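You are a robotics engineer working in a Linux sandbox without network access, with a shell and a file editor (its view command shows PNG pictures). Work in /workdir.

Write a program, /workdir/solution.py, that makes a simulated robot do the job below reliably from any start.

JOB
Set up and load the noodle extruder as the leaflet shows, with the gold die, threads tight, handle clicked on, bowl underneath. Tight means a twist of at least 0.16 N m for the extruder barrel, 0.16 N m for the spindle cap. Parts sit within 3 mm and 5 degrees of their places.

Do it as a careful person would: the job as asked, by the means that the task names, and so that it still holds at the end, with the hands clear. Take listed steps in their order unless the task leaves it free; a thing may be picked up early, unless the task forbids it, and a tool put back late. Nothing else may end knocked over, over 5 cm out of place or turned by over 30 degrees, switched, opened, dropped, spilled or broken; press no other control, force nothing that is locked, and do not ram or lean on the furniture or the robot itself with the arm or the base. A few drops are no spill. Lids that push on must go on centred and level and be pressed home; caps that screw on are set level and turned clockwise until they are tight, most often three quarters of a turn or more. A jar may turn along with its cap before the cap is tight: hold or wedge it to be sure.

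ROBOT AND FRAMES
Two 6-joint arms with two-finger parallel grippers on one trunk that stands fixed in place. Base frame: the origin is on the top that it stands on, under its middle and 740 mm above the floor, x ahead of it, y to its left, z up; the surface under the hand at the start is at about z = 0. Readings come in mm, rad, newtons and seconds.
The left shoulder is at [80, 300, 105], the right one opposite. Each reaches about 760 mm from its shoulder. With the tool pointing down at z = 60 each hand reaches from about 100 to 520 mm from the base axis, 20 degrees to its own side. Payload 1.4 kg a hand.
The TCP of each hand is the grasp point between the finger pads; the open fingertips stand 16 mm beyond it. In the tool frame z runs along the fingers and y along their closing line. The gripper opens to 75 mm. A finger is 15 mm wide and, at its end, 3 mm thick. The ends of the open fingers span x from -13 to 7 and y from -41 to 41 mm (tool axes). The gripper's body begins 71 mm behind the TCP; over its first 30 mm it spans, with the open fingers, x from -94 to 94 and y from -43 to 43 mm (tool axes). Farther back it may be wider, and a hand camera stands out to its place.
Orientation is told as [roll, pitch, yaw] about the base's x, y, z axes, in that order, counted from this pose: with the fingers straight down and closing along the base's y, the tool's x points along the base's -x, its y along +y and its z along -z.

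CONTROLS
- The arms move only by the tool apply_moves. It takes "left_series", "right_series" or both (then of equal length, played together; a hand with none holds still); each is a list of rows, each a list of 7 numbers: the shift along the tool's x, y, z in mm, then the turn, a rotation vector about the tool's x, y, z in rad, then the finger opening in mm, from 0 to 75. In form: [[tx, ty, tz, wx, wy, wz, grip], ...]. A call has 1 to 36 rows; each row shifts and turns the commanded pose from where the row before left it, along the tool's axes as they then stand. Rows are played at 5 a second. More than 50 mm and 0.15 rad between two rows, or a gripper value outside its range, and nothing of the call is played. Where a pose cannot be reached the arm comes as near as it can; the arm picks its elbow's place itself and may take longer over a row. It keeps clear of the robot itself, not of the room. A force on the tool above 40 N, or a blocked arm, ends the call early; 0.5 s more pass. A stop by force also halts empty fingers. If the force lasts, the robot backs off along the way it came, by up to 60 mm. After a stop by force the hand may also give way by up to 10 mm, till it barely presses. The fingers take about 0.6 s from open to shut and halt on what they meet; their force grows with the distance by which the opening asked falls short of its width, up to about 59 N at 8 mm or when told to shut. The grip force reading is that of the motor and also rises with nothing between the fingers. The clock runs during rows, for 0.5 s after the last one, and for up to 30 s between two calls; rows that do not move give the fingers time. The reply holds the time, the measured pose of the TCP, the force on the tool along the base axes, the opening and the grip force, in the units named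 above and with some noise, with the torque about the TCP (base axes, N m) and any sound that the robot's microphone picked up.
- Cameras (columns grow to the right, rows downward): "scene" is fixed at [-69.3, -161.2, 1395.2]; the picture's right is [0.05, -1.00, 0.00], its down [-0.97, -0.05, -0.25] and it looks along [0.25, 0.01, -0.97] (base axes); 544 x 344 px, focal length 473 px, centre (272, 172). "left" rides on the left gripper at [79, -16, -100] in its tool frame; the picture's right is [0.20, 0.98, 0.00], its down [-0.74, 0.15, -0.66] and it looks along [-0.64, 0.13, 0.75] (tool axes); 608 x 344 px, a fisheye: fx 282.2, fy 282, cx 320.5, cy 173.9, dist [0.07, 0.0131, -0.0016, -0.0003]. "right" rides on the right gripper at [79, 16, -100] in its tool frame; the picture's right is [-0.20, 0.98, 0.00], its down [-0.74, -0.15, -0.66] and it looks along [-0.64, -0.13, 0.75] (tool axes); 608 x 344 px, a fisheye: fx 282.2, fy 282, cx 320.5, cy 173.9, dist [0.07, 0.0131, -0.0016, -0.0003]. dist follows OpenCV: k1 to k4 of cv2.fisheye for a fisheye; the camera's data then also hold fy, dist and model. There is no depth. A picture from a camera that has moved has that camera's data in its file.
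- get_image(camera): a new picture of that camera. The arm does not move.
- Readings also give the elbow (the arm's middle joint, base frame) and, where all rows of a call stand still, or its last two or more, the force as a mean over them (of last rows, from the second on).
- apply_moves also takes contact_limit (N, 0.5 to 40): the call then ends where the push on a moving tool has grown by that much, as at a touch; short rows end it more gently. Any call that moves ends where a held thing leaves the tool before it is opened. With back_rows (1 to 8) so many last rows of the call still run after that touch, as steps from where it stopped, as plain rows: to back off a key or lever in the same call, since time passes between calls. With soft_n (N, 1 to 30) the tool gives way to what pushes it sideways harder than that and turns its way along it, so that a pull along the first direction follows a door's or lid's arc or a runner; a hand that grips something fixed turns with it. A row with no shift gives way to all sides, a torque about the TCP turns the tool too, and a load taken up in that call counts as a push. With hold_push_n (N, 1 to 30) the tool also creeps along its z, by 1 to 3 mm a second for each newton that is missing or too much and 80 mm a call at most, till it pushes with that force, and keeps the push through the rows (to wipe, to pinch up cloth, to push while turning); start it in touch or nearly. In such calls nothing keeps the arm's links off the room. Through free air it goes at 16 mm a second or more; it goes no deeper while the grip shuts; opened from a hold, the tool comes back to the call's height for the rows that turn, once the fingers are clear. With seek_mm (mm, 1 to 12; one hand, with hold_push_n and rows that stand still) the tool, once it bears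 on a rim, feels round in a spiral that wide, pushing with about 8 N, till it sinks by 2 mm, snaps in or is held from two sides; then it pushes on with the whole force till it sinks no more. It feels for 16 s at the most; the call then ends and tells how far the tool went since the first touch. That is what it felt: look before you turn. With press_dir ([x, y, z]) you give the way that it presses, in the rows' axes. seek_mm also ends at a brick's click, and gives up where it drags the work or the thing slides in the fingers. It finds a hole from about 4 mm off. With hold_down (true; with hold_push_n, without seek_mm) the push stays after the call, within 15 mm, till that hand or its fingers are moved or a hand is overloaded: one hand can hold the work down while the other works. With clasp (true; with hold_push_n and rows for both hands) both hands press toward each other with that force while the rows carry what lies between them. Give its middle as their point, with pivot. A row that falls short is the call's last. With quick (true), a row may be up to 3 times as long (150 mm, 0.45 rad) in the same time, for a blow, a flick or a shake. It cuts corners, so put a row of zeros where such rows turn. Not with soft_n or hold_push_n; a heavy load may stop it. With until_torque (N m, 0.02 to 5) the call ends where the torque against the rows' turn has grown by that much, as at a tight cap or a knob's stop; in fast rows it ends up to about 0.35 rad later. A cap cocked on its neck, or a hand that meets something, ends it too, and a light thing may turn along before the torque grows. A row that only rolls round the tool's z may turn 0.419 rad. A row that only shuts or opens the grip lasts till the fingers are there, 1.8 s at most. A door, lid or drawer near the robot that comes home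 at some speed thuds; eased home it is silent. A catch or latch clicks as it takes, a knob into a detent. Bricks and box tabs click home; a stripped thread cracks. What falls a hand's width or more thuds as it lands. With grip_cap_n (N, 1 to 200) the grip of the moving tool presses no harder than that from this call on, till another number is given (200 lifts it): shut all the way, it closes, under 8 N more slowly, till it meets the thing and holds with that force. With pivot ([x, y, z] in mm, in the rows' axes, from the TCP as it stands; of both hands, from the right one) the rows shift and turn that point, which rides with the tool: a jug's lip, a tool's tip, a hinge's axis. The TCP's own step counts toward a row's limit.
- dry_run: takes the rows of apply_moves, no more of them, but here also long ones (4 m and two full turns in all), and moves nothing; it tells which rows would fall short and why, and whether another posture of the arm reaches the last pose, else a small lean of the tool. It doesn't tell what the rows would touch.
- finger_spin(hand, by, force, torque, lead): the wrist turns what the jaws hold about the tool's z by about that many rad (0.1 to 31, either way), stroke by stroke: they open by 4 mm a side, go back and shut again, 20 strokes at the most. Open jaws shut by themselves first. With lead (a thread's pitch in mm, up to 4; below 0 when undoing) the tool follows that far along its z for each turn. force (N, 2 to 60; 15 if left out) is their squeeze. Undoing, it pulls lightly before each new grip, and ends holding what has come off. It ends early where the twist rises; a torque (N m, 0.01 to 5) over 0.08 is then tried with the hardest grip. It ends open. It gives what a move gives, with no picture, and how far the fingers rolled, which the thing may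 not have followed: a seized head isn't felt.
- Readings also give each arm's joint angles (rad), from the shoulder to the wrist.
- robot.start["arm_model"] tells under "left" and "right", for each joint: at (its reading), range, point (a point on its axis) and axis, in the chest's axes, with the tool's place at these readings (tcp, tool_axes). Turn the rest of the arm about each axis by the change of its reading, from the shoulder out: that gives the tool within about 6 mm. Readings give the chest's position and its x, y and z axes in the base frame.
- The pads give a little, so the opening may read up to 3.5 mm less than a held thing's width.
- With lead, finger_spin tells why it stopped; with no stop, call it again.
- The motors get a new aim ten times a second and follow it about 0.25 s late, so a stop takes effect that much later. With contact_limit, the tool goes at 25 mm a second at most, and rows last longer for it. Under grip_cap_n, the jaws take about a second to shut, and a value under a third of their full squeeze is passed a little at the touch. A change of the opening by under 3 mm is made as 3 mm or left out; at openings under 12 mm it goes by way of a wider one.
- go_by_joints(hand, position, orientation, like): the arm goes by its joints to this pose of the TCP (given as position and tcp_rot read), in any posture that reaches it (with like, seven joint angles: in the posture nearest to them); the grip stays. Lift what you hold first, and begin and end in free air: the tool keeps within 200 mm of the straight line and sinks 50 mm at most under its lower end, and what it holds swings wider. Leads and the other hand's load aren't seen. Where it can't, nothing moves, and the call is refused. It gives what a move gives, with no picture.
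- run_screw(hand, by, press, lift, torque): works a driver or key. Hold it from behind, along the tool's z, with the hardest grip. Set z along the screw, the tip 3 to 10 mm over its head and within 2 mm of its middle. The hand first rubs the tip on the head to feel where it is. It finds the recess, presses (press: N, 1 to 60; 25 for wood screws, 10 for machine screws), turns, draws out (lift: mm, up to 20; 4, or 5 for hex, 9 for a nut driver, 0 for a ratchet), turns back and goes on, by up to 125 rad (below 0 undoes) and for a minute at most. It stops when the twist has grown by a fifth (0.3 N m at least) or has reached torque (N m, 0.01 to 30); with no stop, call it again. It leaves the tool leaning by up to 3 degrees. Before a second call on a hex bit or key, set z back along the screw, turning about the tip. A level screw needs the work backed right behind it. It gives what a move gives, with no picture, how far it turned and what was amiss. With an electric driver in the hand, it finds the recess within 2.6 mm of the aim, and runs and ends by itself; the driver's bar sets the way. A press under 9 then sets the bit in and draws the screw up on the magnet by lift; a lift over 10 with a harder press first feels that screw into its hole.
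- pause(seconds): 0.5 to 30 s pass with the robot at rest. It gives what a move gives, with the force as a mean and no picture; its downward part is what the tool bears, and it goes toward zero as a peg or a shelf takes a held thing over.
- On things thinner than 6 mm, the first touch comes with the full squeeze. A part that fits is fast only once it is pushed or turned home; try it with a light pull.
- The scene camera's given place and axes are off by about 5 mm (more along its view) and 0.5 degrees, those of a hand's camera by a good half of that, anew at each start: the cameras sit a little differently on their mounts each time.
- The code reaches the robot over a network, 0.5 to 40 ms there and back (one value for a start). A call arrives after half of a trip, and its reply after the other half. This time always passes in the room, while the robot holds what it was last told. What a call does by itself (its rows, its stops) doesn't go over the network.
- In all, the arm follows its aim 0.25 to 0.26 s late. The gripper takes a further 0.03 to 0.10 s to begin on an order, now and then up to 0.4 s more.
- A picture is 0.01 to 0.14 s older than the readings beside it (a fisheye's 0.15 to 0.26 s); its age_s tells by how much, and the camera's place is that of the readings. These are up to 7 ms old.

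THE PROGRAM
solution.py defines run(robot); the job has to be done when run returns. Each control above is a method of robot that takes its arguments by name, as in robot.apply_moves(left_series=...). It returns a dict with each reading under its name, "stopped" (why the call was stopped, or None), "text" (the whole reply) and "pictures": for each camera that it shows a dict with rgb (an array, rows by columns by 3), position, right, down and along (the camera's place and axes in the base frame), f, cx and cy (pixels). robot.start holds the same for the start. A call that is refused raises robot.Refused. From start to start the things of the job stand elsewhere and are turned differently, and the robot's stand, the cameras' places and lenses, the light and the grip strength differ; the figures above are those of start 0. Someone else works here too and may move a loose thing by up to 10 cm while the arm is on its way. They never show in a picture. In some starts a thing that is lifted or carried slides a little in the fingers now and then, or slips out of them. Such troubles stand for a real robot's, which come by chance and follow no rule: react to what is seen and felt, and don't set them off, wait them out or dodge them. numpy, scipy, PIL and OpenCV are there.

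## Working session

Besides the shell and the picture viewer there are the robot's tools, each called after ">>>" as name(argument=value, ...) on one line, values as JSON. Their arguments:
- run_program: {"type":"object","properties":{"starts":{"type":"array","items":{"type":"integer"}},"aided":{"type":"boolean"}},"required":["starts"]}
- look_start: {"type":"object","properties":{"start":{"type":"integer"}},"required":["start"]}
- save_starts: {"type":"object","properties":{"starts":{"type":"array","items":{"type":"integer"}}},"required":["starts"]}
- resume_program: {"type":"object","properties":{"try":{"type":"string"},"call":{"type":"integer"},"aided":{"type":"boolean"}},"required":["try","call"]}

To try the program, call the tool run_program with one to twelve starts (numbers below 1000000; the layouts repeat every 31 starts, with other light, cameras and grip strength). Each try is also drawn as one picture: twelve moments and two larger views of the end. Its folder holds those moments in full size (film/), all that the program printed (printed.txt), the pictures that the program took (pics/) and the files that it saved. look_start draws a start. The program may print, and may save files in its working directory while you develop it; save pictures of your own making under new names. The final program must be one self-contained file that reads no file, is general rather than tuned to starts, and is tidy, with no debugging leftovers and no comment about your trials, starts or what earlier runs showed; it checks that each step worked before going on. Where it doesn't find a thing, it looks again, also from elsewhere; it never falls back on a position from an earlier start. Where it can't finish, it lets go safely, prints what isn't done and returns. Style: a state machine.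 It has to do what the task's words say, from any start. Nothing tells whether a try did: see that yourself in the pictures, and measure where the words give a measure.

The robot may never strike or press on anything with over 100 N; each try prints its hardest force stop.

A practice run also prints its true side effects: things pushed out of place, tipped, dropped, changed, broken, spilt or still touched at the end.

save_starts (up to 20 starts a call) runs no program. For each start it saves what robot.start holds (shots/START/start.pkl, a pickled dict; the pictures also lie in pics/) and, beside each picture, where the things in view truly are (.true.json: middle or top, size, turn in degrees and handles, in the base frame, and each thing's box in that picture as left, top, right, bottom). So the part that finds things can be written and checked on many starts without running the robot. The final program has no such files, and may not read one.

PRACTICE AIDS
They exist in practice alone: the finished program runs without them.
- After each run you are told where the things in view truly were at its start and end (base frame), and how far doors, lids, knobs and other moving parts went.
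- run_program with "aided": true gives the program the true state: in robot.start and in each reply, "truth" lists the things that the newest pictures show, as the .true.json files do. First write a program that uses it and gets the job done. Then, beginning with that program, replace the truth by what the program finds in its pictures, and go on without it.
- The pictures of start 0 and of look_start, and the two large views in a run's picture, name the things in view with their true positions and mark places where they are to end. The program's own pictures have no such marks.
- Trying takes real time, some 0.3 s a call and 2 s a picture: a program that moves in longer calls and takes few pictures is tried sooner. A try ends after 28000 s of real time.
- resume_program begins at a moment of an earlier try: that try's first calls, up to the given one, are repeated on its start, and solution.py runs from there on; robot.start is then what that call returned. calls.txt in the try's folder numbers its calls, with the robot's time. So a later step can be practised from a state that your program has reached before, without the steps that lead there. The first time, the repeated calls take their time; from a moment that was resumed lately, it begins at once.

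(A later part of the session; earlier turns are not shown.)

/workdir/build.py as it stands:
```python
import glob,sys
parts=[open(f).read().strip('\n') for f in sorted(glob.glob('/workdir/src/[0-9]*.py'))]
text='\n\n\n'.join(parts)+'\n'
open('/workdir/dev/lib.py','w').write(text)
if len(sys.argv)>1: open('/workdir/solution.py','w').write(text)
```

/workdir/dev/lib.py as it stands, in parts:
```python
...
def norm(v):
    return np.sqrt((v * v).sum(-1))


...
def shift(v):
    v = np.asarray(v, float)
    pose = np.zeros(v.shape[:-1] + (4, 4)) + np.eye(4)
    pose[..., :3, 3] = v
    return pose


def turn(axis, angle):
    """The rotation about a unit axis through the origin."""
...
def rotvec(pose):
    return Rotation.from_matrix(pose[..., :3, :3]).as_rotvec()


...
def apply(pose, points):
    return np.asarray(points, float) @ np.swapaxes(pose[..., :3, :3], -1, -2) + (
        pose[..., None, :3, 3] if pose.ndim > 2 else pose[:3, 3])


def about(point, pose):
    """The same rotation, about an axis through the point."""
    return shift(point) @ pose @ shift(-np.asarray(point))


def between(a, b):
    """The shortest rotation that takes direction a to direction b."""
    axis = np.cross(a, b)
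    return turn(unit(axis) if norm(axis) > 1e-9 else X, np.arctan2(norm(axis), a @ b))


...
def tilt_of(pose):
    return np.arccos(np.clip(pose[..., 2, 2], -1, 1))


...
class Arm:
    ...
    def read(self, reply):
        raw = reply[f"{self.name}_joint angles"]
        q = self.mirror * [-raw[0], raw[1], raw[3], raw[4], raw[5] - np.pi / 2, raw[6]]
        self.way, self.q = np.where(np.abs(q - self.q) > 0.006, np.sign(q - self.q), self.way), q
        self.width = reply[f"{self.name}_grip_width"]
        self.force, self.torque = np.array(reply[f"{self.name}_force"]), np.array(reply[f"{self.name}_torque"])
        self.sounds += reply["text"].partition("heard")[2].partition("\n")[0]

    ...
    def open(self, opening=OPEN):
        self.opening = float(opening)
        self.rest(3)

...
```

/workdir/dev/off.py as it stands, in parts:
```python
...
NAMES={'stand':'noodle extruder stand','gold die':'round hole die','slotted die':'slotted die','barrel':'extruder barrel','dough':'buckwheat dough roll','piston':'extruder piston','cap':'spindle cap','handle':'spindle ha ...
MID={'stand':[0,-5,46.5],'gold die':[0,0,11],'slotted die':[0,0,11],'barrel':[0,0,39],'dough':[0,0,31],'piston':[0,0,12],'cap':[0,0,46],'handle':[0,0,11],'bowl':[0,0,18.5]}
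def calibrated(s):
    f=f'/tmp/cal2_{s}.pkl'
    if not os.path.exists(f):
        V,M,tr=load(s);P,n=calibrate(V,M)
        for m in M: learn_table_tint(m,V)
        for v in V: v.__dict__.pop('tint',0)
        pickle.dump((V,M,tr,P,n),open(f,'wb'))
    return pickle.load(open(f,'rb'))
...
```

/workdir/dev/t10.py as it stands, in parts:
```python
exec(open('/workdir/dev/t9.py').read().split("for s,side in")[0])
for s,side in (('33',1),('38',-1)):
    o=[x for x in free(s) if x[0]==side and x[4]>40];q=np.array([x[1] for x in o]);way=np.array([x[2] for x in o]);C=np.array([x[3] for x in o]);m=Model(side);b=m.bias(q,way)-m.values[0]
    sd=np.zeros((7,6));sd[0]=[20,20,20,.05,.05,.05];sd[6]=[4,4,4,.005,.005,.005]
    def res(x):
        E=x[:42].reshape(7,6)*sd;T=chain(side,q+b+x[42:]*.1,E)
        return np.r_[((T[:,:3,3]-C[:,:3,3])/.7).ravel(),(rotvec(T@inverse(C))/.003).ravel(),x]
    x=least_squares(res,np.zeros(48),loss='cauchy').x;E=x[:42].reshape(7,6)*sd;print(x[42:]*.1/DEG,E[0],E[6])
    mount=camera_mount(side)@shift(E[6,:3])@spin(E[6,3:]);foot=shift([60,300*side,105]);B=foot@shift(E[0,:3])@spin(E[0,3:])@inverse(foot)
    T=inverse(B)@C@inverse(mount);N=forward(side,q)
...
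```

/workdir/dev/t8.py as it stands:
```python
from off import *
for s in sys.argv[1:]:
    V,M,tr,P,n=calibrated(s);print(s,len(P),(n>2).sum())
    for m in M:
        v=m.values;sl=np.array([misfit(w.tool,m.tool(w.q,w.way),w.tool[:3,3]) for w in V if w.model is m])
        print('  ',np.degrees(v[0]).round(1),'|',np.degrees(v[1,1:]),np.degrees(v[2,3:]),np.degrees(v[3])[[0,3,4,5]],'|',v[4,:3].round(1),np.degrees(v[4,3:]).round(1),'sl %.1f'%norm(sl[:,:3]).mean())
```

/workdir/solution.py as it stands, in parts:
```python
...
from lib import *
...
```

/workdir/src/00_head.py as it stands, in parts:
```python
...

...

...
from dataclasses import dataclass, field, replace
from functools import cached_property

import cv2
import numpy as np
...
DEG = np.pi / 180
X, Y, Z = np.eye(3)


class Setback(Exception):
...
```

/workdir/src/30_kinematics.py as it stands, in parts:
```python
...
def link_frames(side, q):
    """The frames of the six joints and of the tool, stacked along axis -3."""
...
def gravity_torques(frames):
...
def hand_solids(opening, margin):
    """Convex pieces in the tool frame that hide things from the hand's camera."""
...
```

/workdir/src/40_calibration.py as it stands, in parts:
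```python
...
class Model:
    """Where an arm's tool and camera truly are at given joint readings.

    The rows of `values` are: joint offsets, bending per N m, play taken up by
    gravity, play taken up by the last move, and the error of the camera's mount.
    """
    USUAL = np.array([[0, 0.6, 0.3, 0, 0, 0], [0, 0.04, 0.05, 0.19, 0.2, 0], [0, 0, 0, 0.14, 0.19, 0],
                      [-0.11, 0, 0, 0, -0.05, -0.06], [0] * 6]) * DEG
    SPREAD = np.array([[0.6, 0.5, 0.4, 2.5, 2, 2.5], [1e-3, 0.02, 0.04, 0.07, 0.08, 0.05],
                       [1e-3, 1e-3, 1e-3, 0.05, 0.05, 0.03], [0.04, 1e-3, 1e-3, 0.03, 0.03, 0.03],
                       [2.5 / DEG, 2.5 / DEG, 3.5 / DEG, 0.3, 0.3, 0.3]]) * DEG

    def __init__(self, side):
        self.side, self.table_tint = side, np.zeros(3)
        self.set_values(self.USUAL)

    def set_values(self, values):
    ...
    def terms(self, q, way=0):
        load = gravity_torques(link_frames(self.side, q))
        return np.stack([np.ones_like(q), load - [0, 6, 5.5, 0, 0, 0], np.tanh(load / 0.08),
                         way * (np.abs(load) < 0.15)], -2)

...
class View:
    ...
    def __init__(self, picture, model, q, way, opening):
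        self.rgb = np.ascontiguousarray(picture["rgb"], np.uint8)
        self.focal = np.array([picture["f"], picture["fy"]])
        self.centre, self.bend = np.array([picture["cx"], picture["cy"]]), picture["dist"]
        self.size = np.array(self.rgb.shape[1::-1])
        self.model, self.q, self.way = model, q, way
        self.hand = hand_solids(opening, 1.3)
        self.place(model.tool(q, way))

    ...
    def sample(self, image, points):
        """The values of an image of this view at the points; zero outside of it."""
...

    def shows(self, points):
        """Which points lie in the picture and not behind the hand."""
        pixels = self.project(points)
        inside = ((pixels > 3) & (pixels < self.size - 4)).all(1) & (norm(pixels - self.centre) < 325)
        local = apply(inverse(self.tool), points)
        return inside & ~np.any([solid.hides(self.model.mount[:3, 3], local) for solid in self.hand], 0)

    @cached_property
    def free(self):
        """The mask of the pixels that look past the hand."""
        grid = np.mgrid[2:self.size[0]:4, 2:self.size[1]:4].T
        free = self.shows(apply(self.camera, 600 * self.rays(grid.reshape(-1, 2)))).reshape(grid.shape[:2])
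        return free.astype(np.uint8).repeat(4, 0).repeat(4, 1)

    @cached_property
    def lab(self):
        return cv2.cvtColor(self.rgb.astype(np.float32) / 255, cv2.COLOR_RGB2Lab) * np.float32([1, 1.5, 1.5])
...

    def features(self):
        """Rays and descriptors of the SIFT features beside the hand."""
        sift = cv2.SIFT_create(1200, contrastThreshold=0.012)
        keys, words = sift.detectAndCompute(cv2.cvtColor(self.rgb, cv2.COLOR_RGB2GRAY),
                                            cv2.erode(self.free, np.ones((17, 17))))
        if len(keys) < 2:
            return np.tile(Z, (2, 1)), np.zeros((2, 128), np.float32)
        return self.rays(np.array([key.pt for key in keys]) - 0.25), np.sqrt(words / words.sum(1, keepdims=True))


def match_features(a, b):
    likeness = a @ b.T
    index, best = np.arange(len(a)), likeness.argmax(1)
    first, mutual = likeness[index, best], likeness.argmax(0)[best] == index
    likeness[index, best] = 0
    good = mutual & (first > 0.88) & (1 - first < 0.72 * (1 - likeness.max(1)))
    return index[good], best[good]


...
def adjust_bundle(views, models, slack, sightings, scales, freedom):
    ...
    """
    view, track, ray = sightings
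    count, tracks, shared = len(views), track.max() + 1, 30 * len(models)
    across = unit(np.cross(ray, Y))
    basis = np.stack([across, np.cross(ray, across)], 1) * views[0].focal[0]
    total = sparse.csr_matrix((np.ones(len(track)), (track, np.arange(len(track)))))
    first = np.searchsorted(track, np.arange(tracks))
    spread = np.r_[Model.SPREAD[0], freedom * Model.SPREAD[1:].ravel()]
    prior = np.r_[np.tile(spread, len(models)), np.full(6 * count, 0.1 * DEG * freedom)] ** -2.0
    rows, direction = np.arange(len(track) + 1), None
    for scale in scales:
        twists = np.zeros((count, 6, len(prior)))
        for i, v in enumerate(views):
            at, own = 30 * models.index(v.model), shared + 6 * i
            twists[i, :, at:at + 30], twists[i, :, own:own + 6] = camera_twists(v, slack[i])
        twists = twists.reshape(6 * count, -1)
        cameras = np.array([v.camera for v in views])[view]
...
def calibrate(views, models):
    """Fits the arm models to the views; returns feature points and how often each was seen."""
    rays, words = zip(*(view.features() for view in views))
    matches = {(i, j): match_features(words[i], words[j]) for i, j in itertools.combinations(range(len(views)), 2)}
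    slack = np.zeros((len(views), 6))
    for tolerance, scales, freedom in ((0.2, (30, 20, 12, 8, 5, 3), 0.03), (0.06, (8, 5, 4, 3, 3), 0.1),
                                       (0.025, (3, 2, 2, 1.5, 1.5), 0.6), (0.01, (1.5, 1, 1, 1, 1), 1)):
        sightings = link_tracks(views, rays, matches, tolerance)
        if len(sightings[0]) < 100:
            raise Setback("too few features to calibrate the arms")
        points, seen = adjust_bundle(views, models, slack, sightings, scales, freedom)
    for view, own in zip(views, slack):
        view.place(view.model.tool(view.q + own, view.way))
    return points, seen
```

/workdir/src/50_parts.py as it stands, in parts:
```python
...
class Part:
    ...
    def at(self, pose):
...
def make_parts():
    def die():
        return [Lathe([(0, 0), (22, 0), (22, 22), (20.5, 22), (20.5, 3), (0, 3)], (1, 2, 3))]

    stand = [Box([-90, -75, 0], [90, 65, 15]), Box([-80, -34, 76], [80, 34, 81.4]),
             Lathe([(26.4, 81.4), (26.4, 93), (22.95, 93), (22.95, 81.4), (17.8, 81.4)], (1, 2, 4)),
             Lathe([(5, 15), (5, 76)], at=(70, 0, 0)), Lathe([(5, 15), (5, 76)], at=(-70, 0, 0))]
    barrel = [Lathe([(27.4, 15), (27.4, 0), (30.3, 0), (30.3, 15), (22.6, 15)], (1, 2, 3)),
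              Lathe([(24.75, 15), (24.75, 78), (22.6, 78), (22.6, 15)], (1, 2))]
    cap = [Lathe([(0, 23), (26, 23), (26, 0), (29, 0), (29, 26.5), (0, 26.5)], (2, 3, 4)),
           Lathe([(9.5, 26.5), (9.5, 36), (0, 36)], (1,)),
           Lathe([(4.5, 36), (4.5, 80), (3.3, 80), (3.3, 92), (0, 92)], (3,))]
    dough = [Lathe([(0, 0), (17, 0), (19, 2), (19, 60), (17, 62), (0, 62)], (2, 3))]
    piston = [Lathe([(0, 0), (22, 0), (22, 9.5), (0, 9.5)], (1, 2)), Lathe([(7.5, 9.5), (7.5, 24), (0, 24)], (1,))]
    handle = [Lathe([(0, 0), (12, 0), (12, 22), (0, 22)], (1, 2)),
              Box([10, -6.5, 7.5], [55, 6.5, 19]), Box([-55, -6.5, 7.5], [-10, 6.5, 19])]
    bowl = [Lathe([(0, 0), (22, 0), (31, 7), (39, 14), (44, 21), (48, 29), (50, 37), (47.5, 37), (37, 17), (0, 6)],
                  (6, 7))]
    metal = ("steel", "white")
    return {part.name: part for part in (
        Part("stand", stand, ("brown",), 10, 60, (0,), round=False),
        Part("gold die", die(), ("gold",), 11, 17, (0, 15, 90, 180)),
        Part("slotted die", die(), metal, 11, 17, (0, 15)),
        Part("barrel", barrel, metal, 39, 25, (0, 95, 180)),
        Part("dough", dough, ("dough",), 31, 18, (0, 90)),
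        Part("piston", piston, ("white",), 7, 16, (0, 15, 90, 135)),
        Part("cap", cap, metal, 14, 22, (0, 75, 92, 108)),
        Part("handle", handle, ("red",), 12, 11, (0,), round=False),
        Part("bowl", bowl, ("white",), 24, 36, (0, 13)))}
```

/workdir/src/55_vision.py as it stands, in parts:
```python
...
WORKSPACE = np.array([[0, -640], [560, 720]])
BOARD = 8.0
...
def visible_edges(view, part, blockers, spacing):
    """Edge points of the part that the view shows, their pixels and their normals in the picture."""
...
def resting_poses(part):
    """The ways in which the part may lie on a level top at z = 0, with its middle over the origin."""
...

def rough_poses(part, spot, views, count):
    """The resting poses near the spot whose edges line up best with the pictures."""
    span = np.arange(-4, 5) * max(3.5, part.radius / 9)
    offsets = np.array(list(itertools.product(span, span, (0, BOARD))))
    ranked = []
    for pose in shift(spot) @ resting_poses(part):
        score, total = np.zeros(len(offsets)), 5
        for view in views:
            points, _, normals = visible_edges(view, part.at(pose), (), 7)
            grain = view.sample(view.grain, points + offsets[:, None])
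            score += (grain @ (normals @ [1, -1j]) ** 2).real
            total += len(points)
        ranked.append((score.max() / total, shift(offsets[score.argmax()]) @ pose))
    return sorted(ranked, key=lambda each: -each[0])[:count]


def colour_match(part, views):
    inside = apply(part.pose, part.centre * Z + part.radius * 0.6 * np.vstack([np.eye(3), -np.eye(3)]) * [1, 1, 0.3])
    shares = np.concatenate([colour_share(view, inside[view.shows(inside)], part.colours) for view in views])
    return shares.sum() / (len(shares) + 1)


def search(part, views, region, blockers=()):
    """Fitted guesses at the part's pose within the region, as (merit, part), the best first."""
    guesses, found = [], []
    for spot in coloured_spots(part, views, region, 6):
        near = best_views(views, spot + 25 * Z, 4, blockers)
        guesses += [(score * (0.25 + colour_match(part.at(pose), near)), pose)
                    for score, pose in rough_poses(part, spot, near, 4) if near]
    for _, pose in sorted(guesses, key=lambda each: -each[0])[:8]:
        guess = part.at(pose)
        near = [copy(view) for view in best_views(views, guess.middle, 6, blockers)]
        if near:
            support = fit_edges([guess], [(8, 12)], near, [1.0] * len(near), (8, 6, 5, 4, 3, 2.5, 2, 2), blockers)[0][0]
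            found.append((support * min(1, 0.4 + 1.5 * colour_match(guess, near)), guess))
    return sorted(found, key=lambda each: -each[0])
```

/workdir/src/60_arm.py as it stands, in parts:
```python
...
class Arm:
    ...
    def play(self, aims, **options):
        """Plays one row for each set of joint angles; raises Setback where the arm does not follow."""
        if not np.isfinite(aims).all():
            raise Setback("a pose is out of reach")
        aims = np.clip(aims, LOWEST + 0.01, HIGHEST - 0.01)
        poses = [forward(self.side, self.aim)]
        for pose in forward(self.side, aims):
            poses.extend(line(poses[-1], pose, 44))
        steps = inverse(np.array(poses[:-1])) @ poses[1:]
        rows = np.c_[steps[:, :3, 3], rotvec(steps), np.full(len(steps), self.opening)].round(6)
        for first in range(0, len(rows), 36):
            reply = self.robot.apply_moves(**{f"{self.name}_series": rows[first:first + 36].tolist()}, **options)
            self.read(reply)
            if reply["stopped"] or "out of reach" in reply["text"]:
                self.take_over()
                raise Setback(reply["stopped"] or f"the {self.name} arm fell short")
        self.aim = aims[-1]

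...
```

```bash
cd /workdir; python3 - <<'E'
s=open('src/40_calibration.py').read()
s=s.replace("load = gravity_torques(link_frames(self.side, q))","load = gravity_torques(link_frames(self.side, q + self.values[0]))")
s=s.replace("[[0.6, 0.5, 0.4, 2.5, 2, 2.5]","[[1.5, 0.6, 0.5, 3.5, 2, 3]")
s=s.replace("((0.2, (30,","((0.25, (40, 30,")
open('src/40_calibration.py','w').write(s)
E
python3 build.py;rm /tmp/cal2_* /tmp/free*; python3 dev/t8.py 38 42 33 > /tmp/o1 & python3 dev/t8.py 43 44 45 > /tmp/o2; wait; cat /tmp/o1 /tmp/o2; python3 dev/t10.py | cut -c1-100
```

```text
38 775 414
   [ 4.1 -0.   1.2  3.  -1.7 -1. ] | [0.05 0.06 0.21 0.23 0.  ] [0.14 0.24 0.  ] [-0.11  0.01 -0.04 -0.06] | [-0.6 -0.4 -1.7] [ 0.  -0.3 -0.2] sl 0.6
   [ 3.7  0.3 -0.1 -5.5  0.   1. ] | [0.05 0.09 0.19 0.12 0.  ] [0.07 0.19 0.01] [-0.11  0.01 -0.02 -0.05] | [ 1.5 -0.   3.9] [-0.1 -0.  -0.1] sl 1.0
42 932 513
   [-0.7  0.5  0.3 -5.   1.1  6.7] | [0.03 0.05 0.19 0.02 0.  ] [0.15 0.03 0.01] [-0.12 -0.   -0.04 -0.05] | [-1.2  1.8 -3. ] [-0.3 -0.2 -0.2] sl 1.0
   [-0.9  0.1  0.4 -3.4  0.  -0.2] | [ 0.05  0.07  0.18  0.27 -0.  ] [ 0.1   0.29 -0.  ] [-0.11  0.   -0.02 -0.03] | [ 3.2 -0.8  2.1] [-0.1  0.  -0.1] sl 0.6
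33 873 479
   [-2.7 -0.8  0.6 -8.2 -0.5  3.8] | [0.05 0.08 0.2  0.06 0.  ] [0.03 0.19 0.  ] [-0.11  0.02 -0.03 -0.05] | [1.  1.8 1. ] [-0.2  0.3  0.2] sl 1.4
   [-3.2 -0.3  0.6 -0.7  0.6  1.2] | [0.04 0.06 0.2  0.14 0.  ] [0.15 0.13 0.01] [-0.12  0.01 -0.06 -0.04] | [ 1.8 -0.9 -0.1] [-0.4  0.2  0. ] sl 0.7
43 929 437
   [0.2 0.4 0.1 0.5 0.2 2.1] | [ 0.05  0.04  0.23  0.26 -0.  ] [ 0.14  0.22 -0.  ] [-0.13 -0.01 -0.03 -0.02] | [1.2 1.4 1. ] [ 0.2 -0.2 -0.3] sl 0.6
   [ 0.4  0.5  0.1 -0.3 -0.5  1.4] | [0.04 0.05 0.19 0.18 0.  ] [0.15 0.14 0.01] [-0.12 -0.   -0.04 -0.05] | [1.5 3.4 0.9] [0.  0.3 0.2] sl 0.4
44 940 461
   [-1.4  0.6  0.1 -0.9  0.9 -0.7] | [0.04 0.06 0.2  0.18 0.  ] [0.12 0.15 0.01] [-0.12 -0.01 -0.05 -0.05] | [0.2 1.  0.4] [-0.   0.1  0. ] sl 0.3
   [-1.2  0.1  1.2  0.5  0.6  0.8] | [0.05 0.05 0.17 0.26 0.  ] [0.14 0.24 0.  ] [-0.09 -0.   -0.03 -0.04] | [ 0.  -1.5 -3.8] [0.1 0.1 0.1] sl 0.4
45 994 538
   [-0.5  0.8 -0.1  1.5 -0.6  1.1] | [0.05 0.05 0.24 0.24 0.  ] [0.18 0.21 0.  ] [-0.12 -0.   -0.04 -0.05] | [ 0.6 -1.8 -0.4] [ 0.1 -0.  -0.1] sl 0.4
   [-0.9  0.8  0.3  2.7  0.7  3.1] | [0.04 0.06 0.17 0.22 0.  ] [0.15 0.2  0.  ] [-0.12 -0.   -0.05 -0.06] | [0.  1.6 2.4] [ 0. -0. -0.] sl 0.4
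[-2.47 -0.59  0.57 -8.24 -0.49  3.96] [ 0.69  1.25  1.99 -0.   -0.   -0.01] [ 1.3   1.68  1.2  -0.  
[-0. 25. 74. 81. -0.  0.] [339.  -3. 124.] dq [-2.6 -1.   1.4 -8.8 -0.6  3.9] dp 37.8 dr 8.4
[  -4.  -34.  128.   75.   48. -101.] [170. 141. 218.] dq [-2.9 -0.9 -0.  -7.6 -0.6  3.8] dp 25.6 dr
[-69. -16. 133.  76.  60. -82.] [212. -91. 185.] dq [-2.4 -0.5  0.1 -7.2  0.1  4.9] dp 18.4 dr 11.8
[-63. -35. 122.  73.  24. -50.] [158. -94. 184.] dq [-2.4 -0.9  0.4 -8.2 -1.   3.9] dp 32.8 dr 10.5
[-45. -18. 108.  82. -18. -57.] [ 125. -148.  171.] dq [-2.6 -0.6  0.4 -8.4 -0.9  4.3] dp 33.2 dr 7.
[-83. -31. 117.  81.  16.  63.] [  28. -160.  166.] dq [-2.9 -0.7  0.2 -7.4 -1.1  4.7] dp 36.8 dr 9.
[ 48. -17. 111.  81.  -8.   2.] [130. 108. 159.] dq [-2.6 -0.9  0.4 -7.6  0.1  3.9] dp 30.5 dr 7.6
[ 12. -26. 115.  79.  -2.  27.] [162.   8. 162.] dq [-2.6 -0.7  0.4 -8.  -0.1  4. ] dp 34.1 dr 8.4
[-51.  -8. 131. -26.  15.  64.] [ 295. -356.  236.] dq [-2.2 -1.1  0.9 -7.5 -0.5  3.9] dp 41.0 dr 9.
[ -9. -21. 137.  18. -57.  99.] [ 241. -203.  215.] dq [-2.6 -0.7  0.6 -8.2 -0.2  3.8] dp 20.4 dr 5.
[  8. -30. 133.  56. -58.  85.] [ 202. -137.  217.] dq [-2.7 -0.8  0.7 -8.8 -0.2  4.2] dp 15.5 dr 5.
[ 61. -33. 137.  65. -52.  90.] [214.  59. 187.] dq [-2.7 -0.8  0.4 -8.9 -0.8  5.3] dp 19.4 dr 5.4
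[-35.  18.  58.  79. -19.  89.] [ 286. -316.  279.] dq [-2.4 -0.9  1.3 -8.4 -0.2  4. ] dp 32.6 dr 7.
[-58.  -3.  95.  72.  21.  70.] [ 181. -249.  181.] dq [-2.4 -0.6  0.3 -7.7 -0.7  4.1] dp 39.0 dr 9.
[ 44.  -6.  98.  79. -39. -43.] [231. 110. 195.] dq [-2.4 -0.7  0.7 -8.2 -0.5  3.9] dp 26.9 dr 5.8
[ 81. -29. 121.  78. -19. -69.] [ 42. 161. 144.] dq [-1.2 -0.7  1.  -7.8 -0.7  2.7] dp 27.6 dr 6.8
[ 34. -34. 115.  70. -14. -25.] [169.  87. 193.] dq [-2.8 -0.9  0.5 -8.3  0.4  4.1] dp 32.7 dr 8.0
[ 3.05  0.29 -0.04 -5.64  0.15  1.01] [ 0.24 -0.43  1.09 -0.   -0.    0.01] [ 1.43  0.15  3.93 -0.  
[ 0. 26. 72. 83.  0. -0.] [339.   3. 127.] dq [ 3.1  0.2  0.2 -5.8  0.2  1.2] dp 30.6 dr 6.8
[  8.  -8. 118.  81. -44.  89.] [ 222. -118.  178.] dq [ 2.9  0.4 -0.3 -5.9  0.6  0.9] dp 29.0 dr 6.
[  4. -34. 128.  74. -48. 102.] [ 170. -141.  217.] dq [ 2.9  0.2 -0.1 -5.8  0.7  1.1] dp 26.6 dr 6.
[ 69. -16. 133.  76. -60.  82.] [212.  90. 186.] dq [ 2.9 -0.1 -0.  -5.3 -0.2  0.6] dp 21.5 dr 5.9
[ 63. -35. 122.  73. -24.  50.] [159.  93. 184.] dq [ 3.4 -0.1  0.1 -5.7  0.3  1. ] dp 29.0 dr 6.9
[ 45. -18. 108.  82.  18.  57.] [124. 148. 170.] dq [ 2.9  0.2 -0.3 -5.1  0.4  1.1] dp 25.8 dr 6.9
[ 83. -31. 116.  81. -16. -63.] [ 27. 159. 167.] dq [ 3.4 -0.  -0.1 -5.1  0.4  0.7] dp 24.8 dr 6.5
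[-48. -17. 111.  81.   8.  -2.] [ 131. -109.  160.] dq [ 2.9  0.3 -0.2 -5.6 -0.   1.4] dp 24.7 dr 7.
[-12. -26. 116.  78.   2. -27.] [162.  -8. 162.] dq [ 3.   0.1  0.  -5.7 -0.1  1. ] dp 24.0 dr 6.8
[ 51.  -8. 131. -25. -15. -64.] [293. 355. 236.] dq [ 3.   0.2  0.1 -5.1  0.   1.2] dp 30.8 dr 5.6
[  9. -21. 137.  19.  57. -98.] [240. 203. 215.] dq [ 3.2  0.2  0.1 -5.7 -0.1  0.8] dp 17.1 dr 7.0
[ -8. -30. 133.  56.  58. -85.] [203. 137. 218.] dq [ 3.4  0.4 -0.1 -5.8 -0.3  0.9] dp 11.4 dr 7.3
[-61. -33. 137.  65.  52. -90.] [214. -60. 188.] dq [ 3.4 -0.4  0.1 -6.   0.1  0.1] dp 11.3 dr 7.2
[ 35.  17.  59.  79.  19. -89.] [285. 315. 278.] dq [ 3.   0.2  0.5 -5.7 -0.1  0.9] dp 26.2 dr 6.6
[ 58.  -3.  95.  72. -21. -70.] [180. 249. 183.] dq [ 3.   0.4 -0.3 -5.1  0.3  0.8] dp 29.3 dr 6.1
[-44.  -6.  98.  79.  39.  43.] [ 230. -110.  196.] dq [ 3.2  0.3 -0.1 -5.4 -0.1  1. ] dp 22.7 dr 7.
[-81. -29. 121.  78.  19.  69.] [  42. -161.  145.] dq [ 3.1  0.1 -0.1 -5.4 -0.2  1. ] dp 24.8 dr 6.
[-34. -34. 115.  69.  14.  25.] [170. -87. 193.] dq [ 3.5  0.2 -0.  -5.8 -0.4  0.6] dp 26.0 dr 6.9
```

```bash
cd /workdir; python3 - <<'E'
s=open('src/40_calibration.py').read()
a=s.index('    @cached_property\n    def grain');b=s.index('    def features')
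s=s[:a]+'''    def grain(self, blur):
        """Nearby edges as complex numbers whose angle is twice that of their normal."""
        if blur not in self.grains:
            smooth = cv2.GaussianBlur(self.lab, (0, 0), 0.8)
            slope = cv2.Sobel(smooth, -1, 1, 0, scale=1 / 8) + 1j * cv2.Sobel(smooth, -1, 0, 1, scale=1 / 8)
            grain = (slope * slope).sum(-1)
            grain = ndimage.gaussian_filter(self.free * grain / (np.abs(grain) + 3), blur)
            self.grains[blur] = (grain / (np.abs(grain) + 0.8 / blur)).astype(np.complex64)
        return self.grains[blur]

'''+s[b:]
s=s.replace("        self.hand = hand_solids(opening, 1.3)\n","        self.hand, self.grains = hand_solids(opening, 1.3), {}\n")
s=s.replace("0.1 * DEG * freedom","0.15 * DEG * freedom")
open('src/40_calibration.py','w').write(s)
s=open('src/55_vision.py').read()
a=s.index('def rough_poses');b=s.index('def colour_match')
s=s[:a]+'''def line_up(part, pose, views, stride, blur):
    """Shifts the pose to where its edges line up best with the pictures; returns a score too."""
    span = np.arange(-4, 5) * stride
    offsets = np.array(list(itertools.product(span, span, (-BOARD / 2, BOARD / 2) if blur < 3 else (0,))))
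    score, total = np.zeros(len(offsets)), 5
    for view in views:
        points, _, normals = visible_edges(view, part.at(pose), (), 7)
        score += (view.sample(view.grain(blur), points + offsets[:, None]) @ (normals @ [1, -1j]) ** 2).real
        total += len(points)
    return score.max() / total, shift(offsets[score.argmax()]) @ pose


def rough_poses(part, spot, views):
    """The likeliest ways for the part to rest near the spot, with their scores."""
    extent = max(norm(shape.corners - part.centre * Z).max() for shape in part.shapes)
    coarse = [line_up(part, pose, views, extent / 8, 3 if extent < 45 else 5)
              for pose in shift(spot + BOARD / 2 * Z) @ resting_poses(part)]
    return [max((line_up(part, about(part.at(pose).middle, turn(Z, angle * DEG)) @ pose, views, 1 + extent / 40, 2)
                 for angle in (-7, -3.5, 0, 3.5, 7)), key=first)
            for _, pose in sorted(coarse, key=first, reverse=True)[:6]]


'''+s[b:]
s=s.replace("rough_poses(part, spot, near, 4) if near]","rough_poses(part, spot, near) if near]")
s=s.replace("sorted(guesses, key=lambda each: -each[0])[:8]","sorted(guesses, key=first, reverse=True)[:8]").replace("sorted(found, key=lambda each: -each[0])","sorted(found, key=first, reverse=True)")
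open('src/55_vision.py','w').write(s)
s=open('src/00_head.py').read()
s=s.replace("from functools import cached_property\n","from functools import cached_property\nfrom operator import itemgetter\n").replace("X, Y, Z = np.eye(3)\n","X, Y, Z = np.eye(3)\nfirst = itemgetter(0)\n")
open('src/00_head.py','w').write(s)
s=open('src/50_parts.py').read().replace("(0, 15, 90, 180)","(0, 15, 90)");open('src/50_parts.py','w').write(s)
s=open('src/40_calibration.py').read()
a=s.index('def match_features')
import re
s=s[:a]+re.sub(r'\bfirst\b(?! camera)','anchor',s[a:]).replace("anchor, mutual = likeness","top, mutual = likeness").replace("(anchor > 0.88) & (1 - anchor <","(top > 0.88) & (1 - top <")
open('src/40_calibration.py','w').write(s)
s=open('src/60_arm.py').read().replace("for first in range","for begin in range").replace("rows[first:first + 36]","rows[begin:begin + 36]");open('src/60_arm.py','w').write(s)
E
python3 build.py; rm /tmp/cal2_*; cat > dev/t6.py <<'E'
from off import *
for s in sys.argv[1:]:
    V,M,tr,P,n=calibrated(s);parts=make_parts();bl=[];R={};t=time.time()
    for name,p in parts.items():
        R[name]=search(p,V,WORKSPACE,bl)
        if name=='stand': bl=[R[name][0][1]]
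    A=np.array([apply(R[k][0][1].pose,MID[k]) for k in R]);B=np.array([tr[NAMES[k]]['centre'] for k in R]);ok=norm(A-B)<40
    for _ in range(3):
        a,b=A[ok].mean(0),B[ok].mean(0);Rm=Rotation.align_vectors(np.vstack([B[ok]-b,300*Z]),np.vstack([A[ok]-a,300*Z]))[0];E=Rm.apply(A-a)+b-B;ok=norm(E)<max(5,2*np.median(norm(E)))
    print('start',s,'t%.0f'%(time.time()-t),(Rm.as_rotvec()/DEG).round(1),(b-a).round(1),'stand tilt',(rotvec(between(Z,bl[0].pose[:3,2]))/DEG).round(1))
    for (k,F),e in zip(R.items(),E):
        wrong=[m for m,g in F if norm(g.middle-F[0][1].middle)>4];print(f' {k[:6]} {F[0][0]:.2f}/{max(wrong+[0]):.2f} n{len(F)-len(wrong)}',*e.round().astype(int),'T%.0f'%(tilt_of(F[0][1].pose)/DEG-tr[NAMES[k]]['tilt']),end=' |')
    print();pickle.dump({k:F[0][1].pose for k,F in R.items()},open(f'/tmp/found{s}.pkl','wb'))
E
python3 dev/t6.py 37 38 39 33 43 > /tmp/o1 & python3 dev/t6.py 40 41 42 44 45 > /tmp/o2; wait; cat /tmp/o1 /tmp/o2
```

```text
start 37 t31 [-0.3 -0.2  0.3] [ 7.9 -3.1  3.4] stand tilt [0.2 1.2 0. ]
 stand 0.71/0.46 n4 0 0 0 T1 | gold d 0.73/0.00 n6 0 -1 1 T3 | slotte 0.80/0.53 n6 0 -2 0 T1 | barrel 0.70/0.29 n2 0 -1 -1 T-1 | dough 0.62/0.28 n1 1 1 -1 T1 | piston 0.77/0.64 n3 0 1 2 T-1 | cap 0.29/0.28 n1 207 -181 20 T-16 | handle 0.74/0.00 n8 0 1 -1 T2 | bowl 0.92/0.22 n6 0 1 0 T1 |
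start 38 t29 [-0.3 -0.3 -3.8] [ -0.9 -15.8   3. ] stand tilt [0.3 0.6 0. ]
 stand 0.75/0.33 n4 1 1 -2 T1 | gold d 0.64/0.00 n6 0 -1 -2 T1 | slotte 0.72/0.52 n6 1 -2 1 T1 | barrel 0.59/0.23 n3 0 -1 2 T-1 | dough 0.62/0.23 n1 0 0 0 T1 | piston 0.70/0.58 n4 0 1 1 T1 | cap 0.53/0.32 n3 -2 0 0 T-3 | handle 0.64/0.00 n8 0 1 -1 T1 | bowl 0.89/0.22 n6 -1 1 0 T1 |
start 39 t29 [ 0.  -0.3  1. ] [8.8 4.1 3.5] stand tilt [-0.1  0.7  0. ]
 stand 0.72/0.50 n4 0 -1 0 T1 | gold d 0.77/0.00 n6 2 -1 -3 T2 | slotte 0.79/0.52 n6 -1 -1 1 T0 | barrel 0.69/0.23 n2 -1 0 1 T-0 | dough 0.57/0.24 n1 0 1 1 T0 | piston 0.77/0.60 n4 -1 0 2 T-1 | cap 0.28/0.23 n1 -95 -283 -3 T4 | handle 0.77/0.00 n8 2 1 -3 T1 | bowl 0.78/0.51 n3 -1 0 1 T1 |
start 33 t31 [-0.1  0.1  2.8] [-17.5  16.8   2.5] stand tilt [0.1 0.3 0. ]
 stand 0.69/0.49 n3 1 -1 -1 T0 | gold d 0.72/0.00 n6 1 -2 -2 T0 | slotte 0.72/0.49 n6 0 -3 1 T1 | barrel 0.64/0.23 n2 0 -2 1 T-0 | dough 0.59/0.28 n1 0 2 0 T0 | piston 0.72/0.35 n6 0 2 0 T-0 | cap 0.55/0.24 n1 -1 -2 1 T-1 | handle 0.63/0.15 n6 1 2 0 T2 | bowl 0.90/0.38 n6 -1 3 1 T0 |
start 43 t30 [-0.1 -0.5 -0.4] [1.2 0.1 4.4] stand tilt [0.  0.8 0. ]
 stand 0.61/0.39 n3 0 -1 -1 T1 | gold d 0.68/0.00 n6 0 0 -1 T1 | slotte 0.72/0.41 n6 0 0 0 T0 | barrel 0.66/0.33 n2 -1 1 1 T-1 | dough 0.65/0.16 n1 1 1 -2 T1 | piston 0.79/0.39 n1 -1 0 3 T1 | cap 0.71/0.37 n5 1 0 0 T-1 | handle 0.67/0.00 n8 1 0 -1 T2 | bowl 0.91/0.20 n6 -1 0 1 T1 |
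start 40 t31 [-0.  -0.8 -0. ] [ 7.8 -0.3  4. ] stand tilt [0.2 1.1 0. ]
 stand 0.58/0.41 n4 -1 1 0 T1 | gold d 0.56/0.00 n6 2 0 -3 T2 | slotte 0.61/0.51 n6 -1 0 1 T5 | barrel 0.50/0.19 n1 0 0 2 T-0 | dough 0.52/0.27 n1 0 0 1 T1 | piston 0.70/0.21 n6 -1 -1 4 T2 | cap 0.38/0.22 n2 0 2 -1 T1 | handle 0.65/0.00 n8 1 -1 -3 T2 | bowl 0.87/0.18 n6 -1 -1 0 T1 |
start 41 t28 [-0.1 -0.6  0. ] [-1.7 -3.3  5.8] stand tilt [0.3 1.  0. ]
 stand 0.71/0.45 n4 1 1 -1 T1 | gold d 0.79/0.43 n4 2 3 -4 T3 | slotte 0.76/0.53 n3 0 1 -1 T5 | barrel 0.66/0.22 n2 0 0 3 T1 | dough 0.61/0.45 n4 -2 0 2 T0 | piston 0.75/0.59 n6 0 -1 2 T1 | cap 0.52/0.26 n1 -2 -1 3 T-2 | handle 0.71/0.33 n7 1 -1 -4 T3 | bowl 0.88/0.20 n6 0 -2 0 T1 |
start 42 t32 [ 0.1 -0.3  0.8] [-17.    3.5   4.6] stand tilt [-0.1  0.7  0. ]
 stand 0.46/0.34 n4 0 0 1 T1 | gold d 0.34/0.23 n6 0 0 -1 T-2 | slotte 0.61/0.52 n6 1 -1 -1 T5 | barrel 0.51/0.22 n1 -1 -1 0 T-0 | dough 0.60/0.00 n8 1 0 3 T4 | piston 0.72/0.59 n2 0 1 0 T0 | cap 0.21/0.19 n2 -60 275 37 T-34 | handle 0.67/0.00 n8 0 0 -2 T4 | bowl 0.89/0.18 n6 -1 1 -1 T1 |
start 44 t31 [-0.2 -0.3  0.9] [4.1 4.4 4.4] stand tilt [-0.2  1.   0. ]
 stand 0.68/0.52 n4 -1 -1 0 T1 | gold d 0.59/0.44 n4 -1 1 1 T2 | slotte 0.71/0.50 n6 0 1 0 T0 | barrel 0.60/0.25 n2 1 1 -1 T-0 | dough 0.58/0.19 n1 2 0 -2 T0 | piston 0.77/0.21 n6 -1 0 3 T0 | cap 0.60/0.41 n3 0 1 1 T-1 | handle 0.71/0.12 n6 1 -1 -2 T3 | bowl 0.85/0.22 n6 0 -1 1 T1 |
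start 45 t30 [-0.1 -0.2  0.7] [8.9 3.3 2.9] stand tilt [0.1 1.2 0. ]
 stand 0.60/0.22 n5 -1 0 -1 T1 | gold d 0.68/0.00 n6 0 1 0 T2 | slotte 0.66/0.51 n6 0 0 -1 T4 | barrel 0.59/0.28 n2 0 0 2 T-0 | dough 0.62/0.24 n1 0 0 -2 T1 | piston 0.74/0.54 n6 -1 0 2 T2 | cap 0.25/0.24 n1 -127 -722 5 T-9 | handle 0.65/0.00 n8 1 -1 -2 T2 | bowl 0.90/0.21 n6 0 -1 1 T1 |
```

```bash
cd /workdir; ls; ls src dev; wc -l src/*; cat build.py
```

```text
build.py
dev
pics
runs
shots
solution.py
src
start0
view
dev:
W0.pkl
__pycache__
cal.py
cal2.py
choose.py
ex.py
f1.py
f2.py
f3.py
fiterr.py
kin.py
lib.py
m1.pkl
m2.py
m3.py
meas.py
mont.py
mot.py
off.py
pl.py
sfm.py
sfm0.pkl
sfm0b.pkl
show.py
sid.py
sid2.py
survey.py
survey2.py
t1.py
t10.py
t11.py
t12.py
t2.py
t3.py
t4.py
t5.py
t6.py
t7.py
t8.py
t9.py
vis.py
x0.pkl

src:
00_head.py
10_geometry.py
20_shapes.py
30_kinematics.py
40_calibration.py
50_parts.py
55_vision.py
60_arm.py
   29 src/00_head.py
   80 src/10_geometry.py
   92 src/20_shapes.py
  101 src/30_kinematics.py
  258 src/40_calibration.py
   68 src/50_parts.py
  186 src/55_vision.py
  123 src/60_arm.py
  937 total
import glob,sys
parts=[open(f).read().strip('\n') for f in sorted(glob.glob('/workdir/src/[0-9]*.py'))]
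text='\n\n\n'.join(parts)+'\n'
open('/workdir/dev/lib.py','w').write(text)
if len(sys.argv)>1: open('/workdir/solution.py','w').write(text)
```

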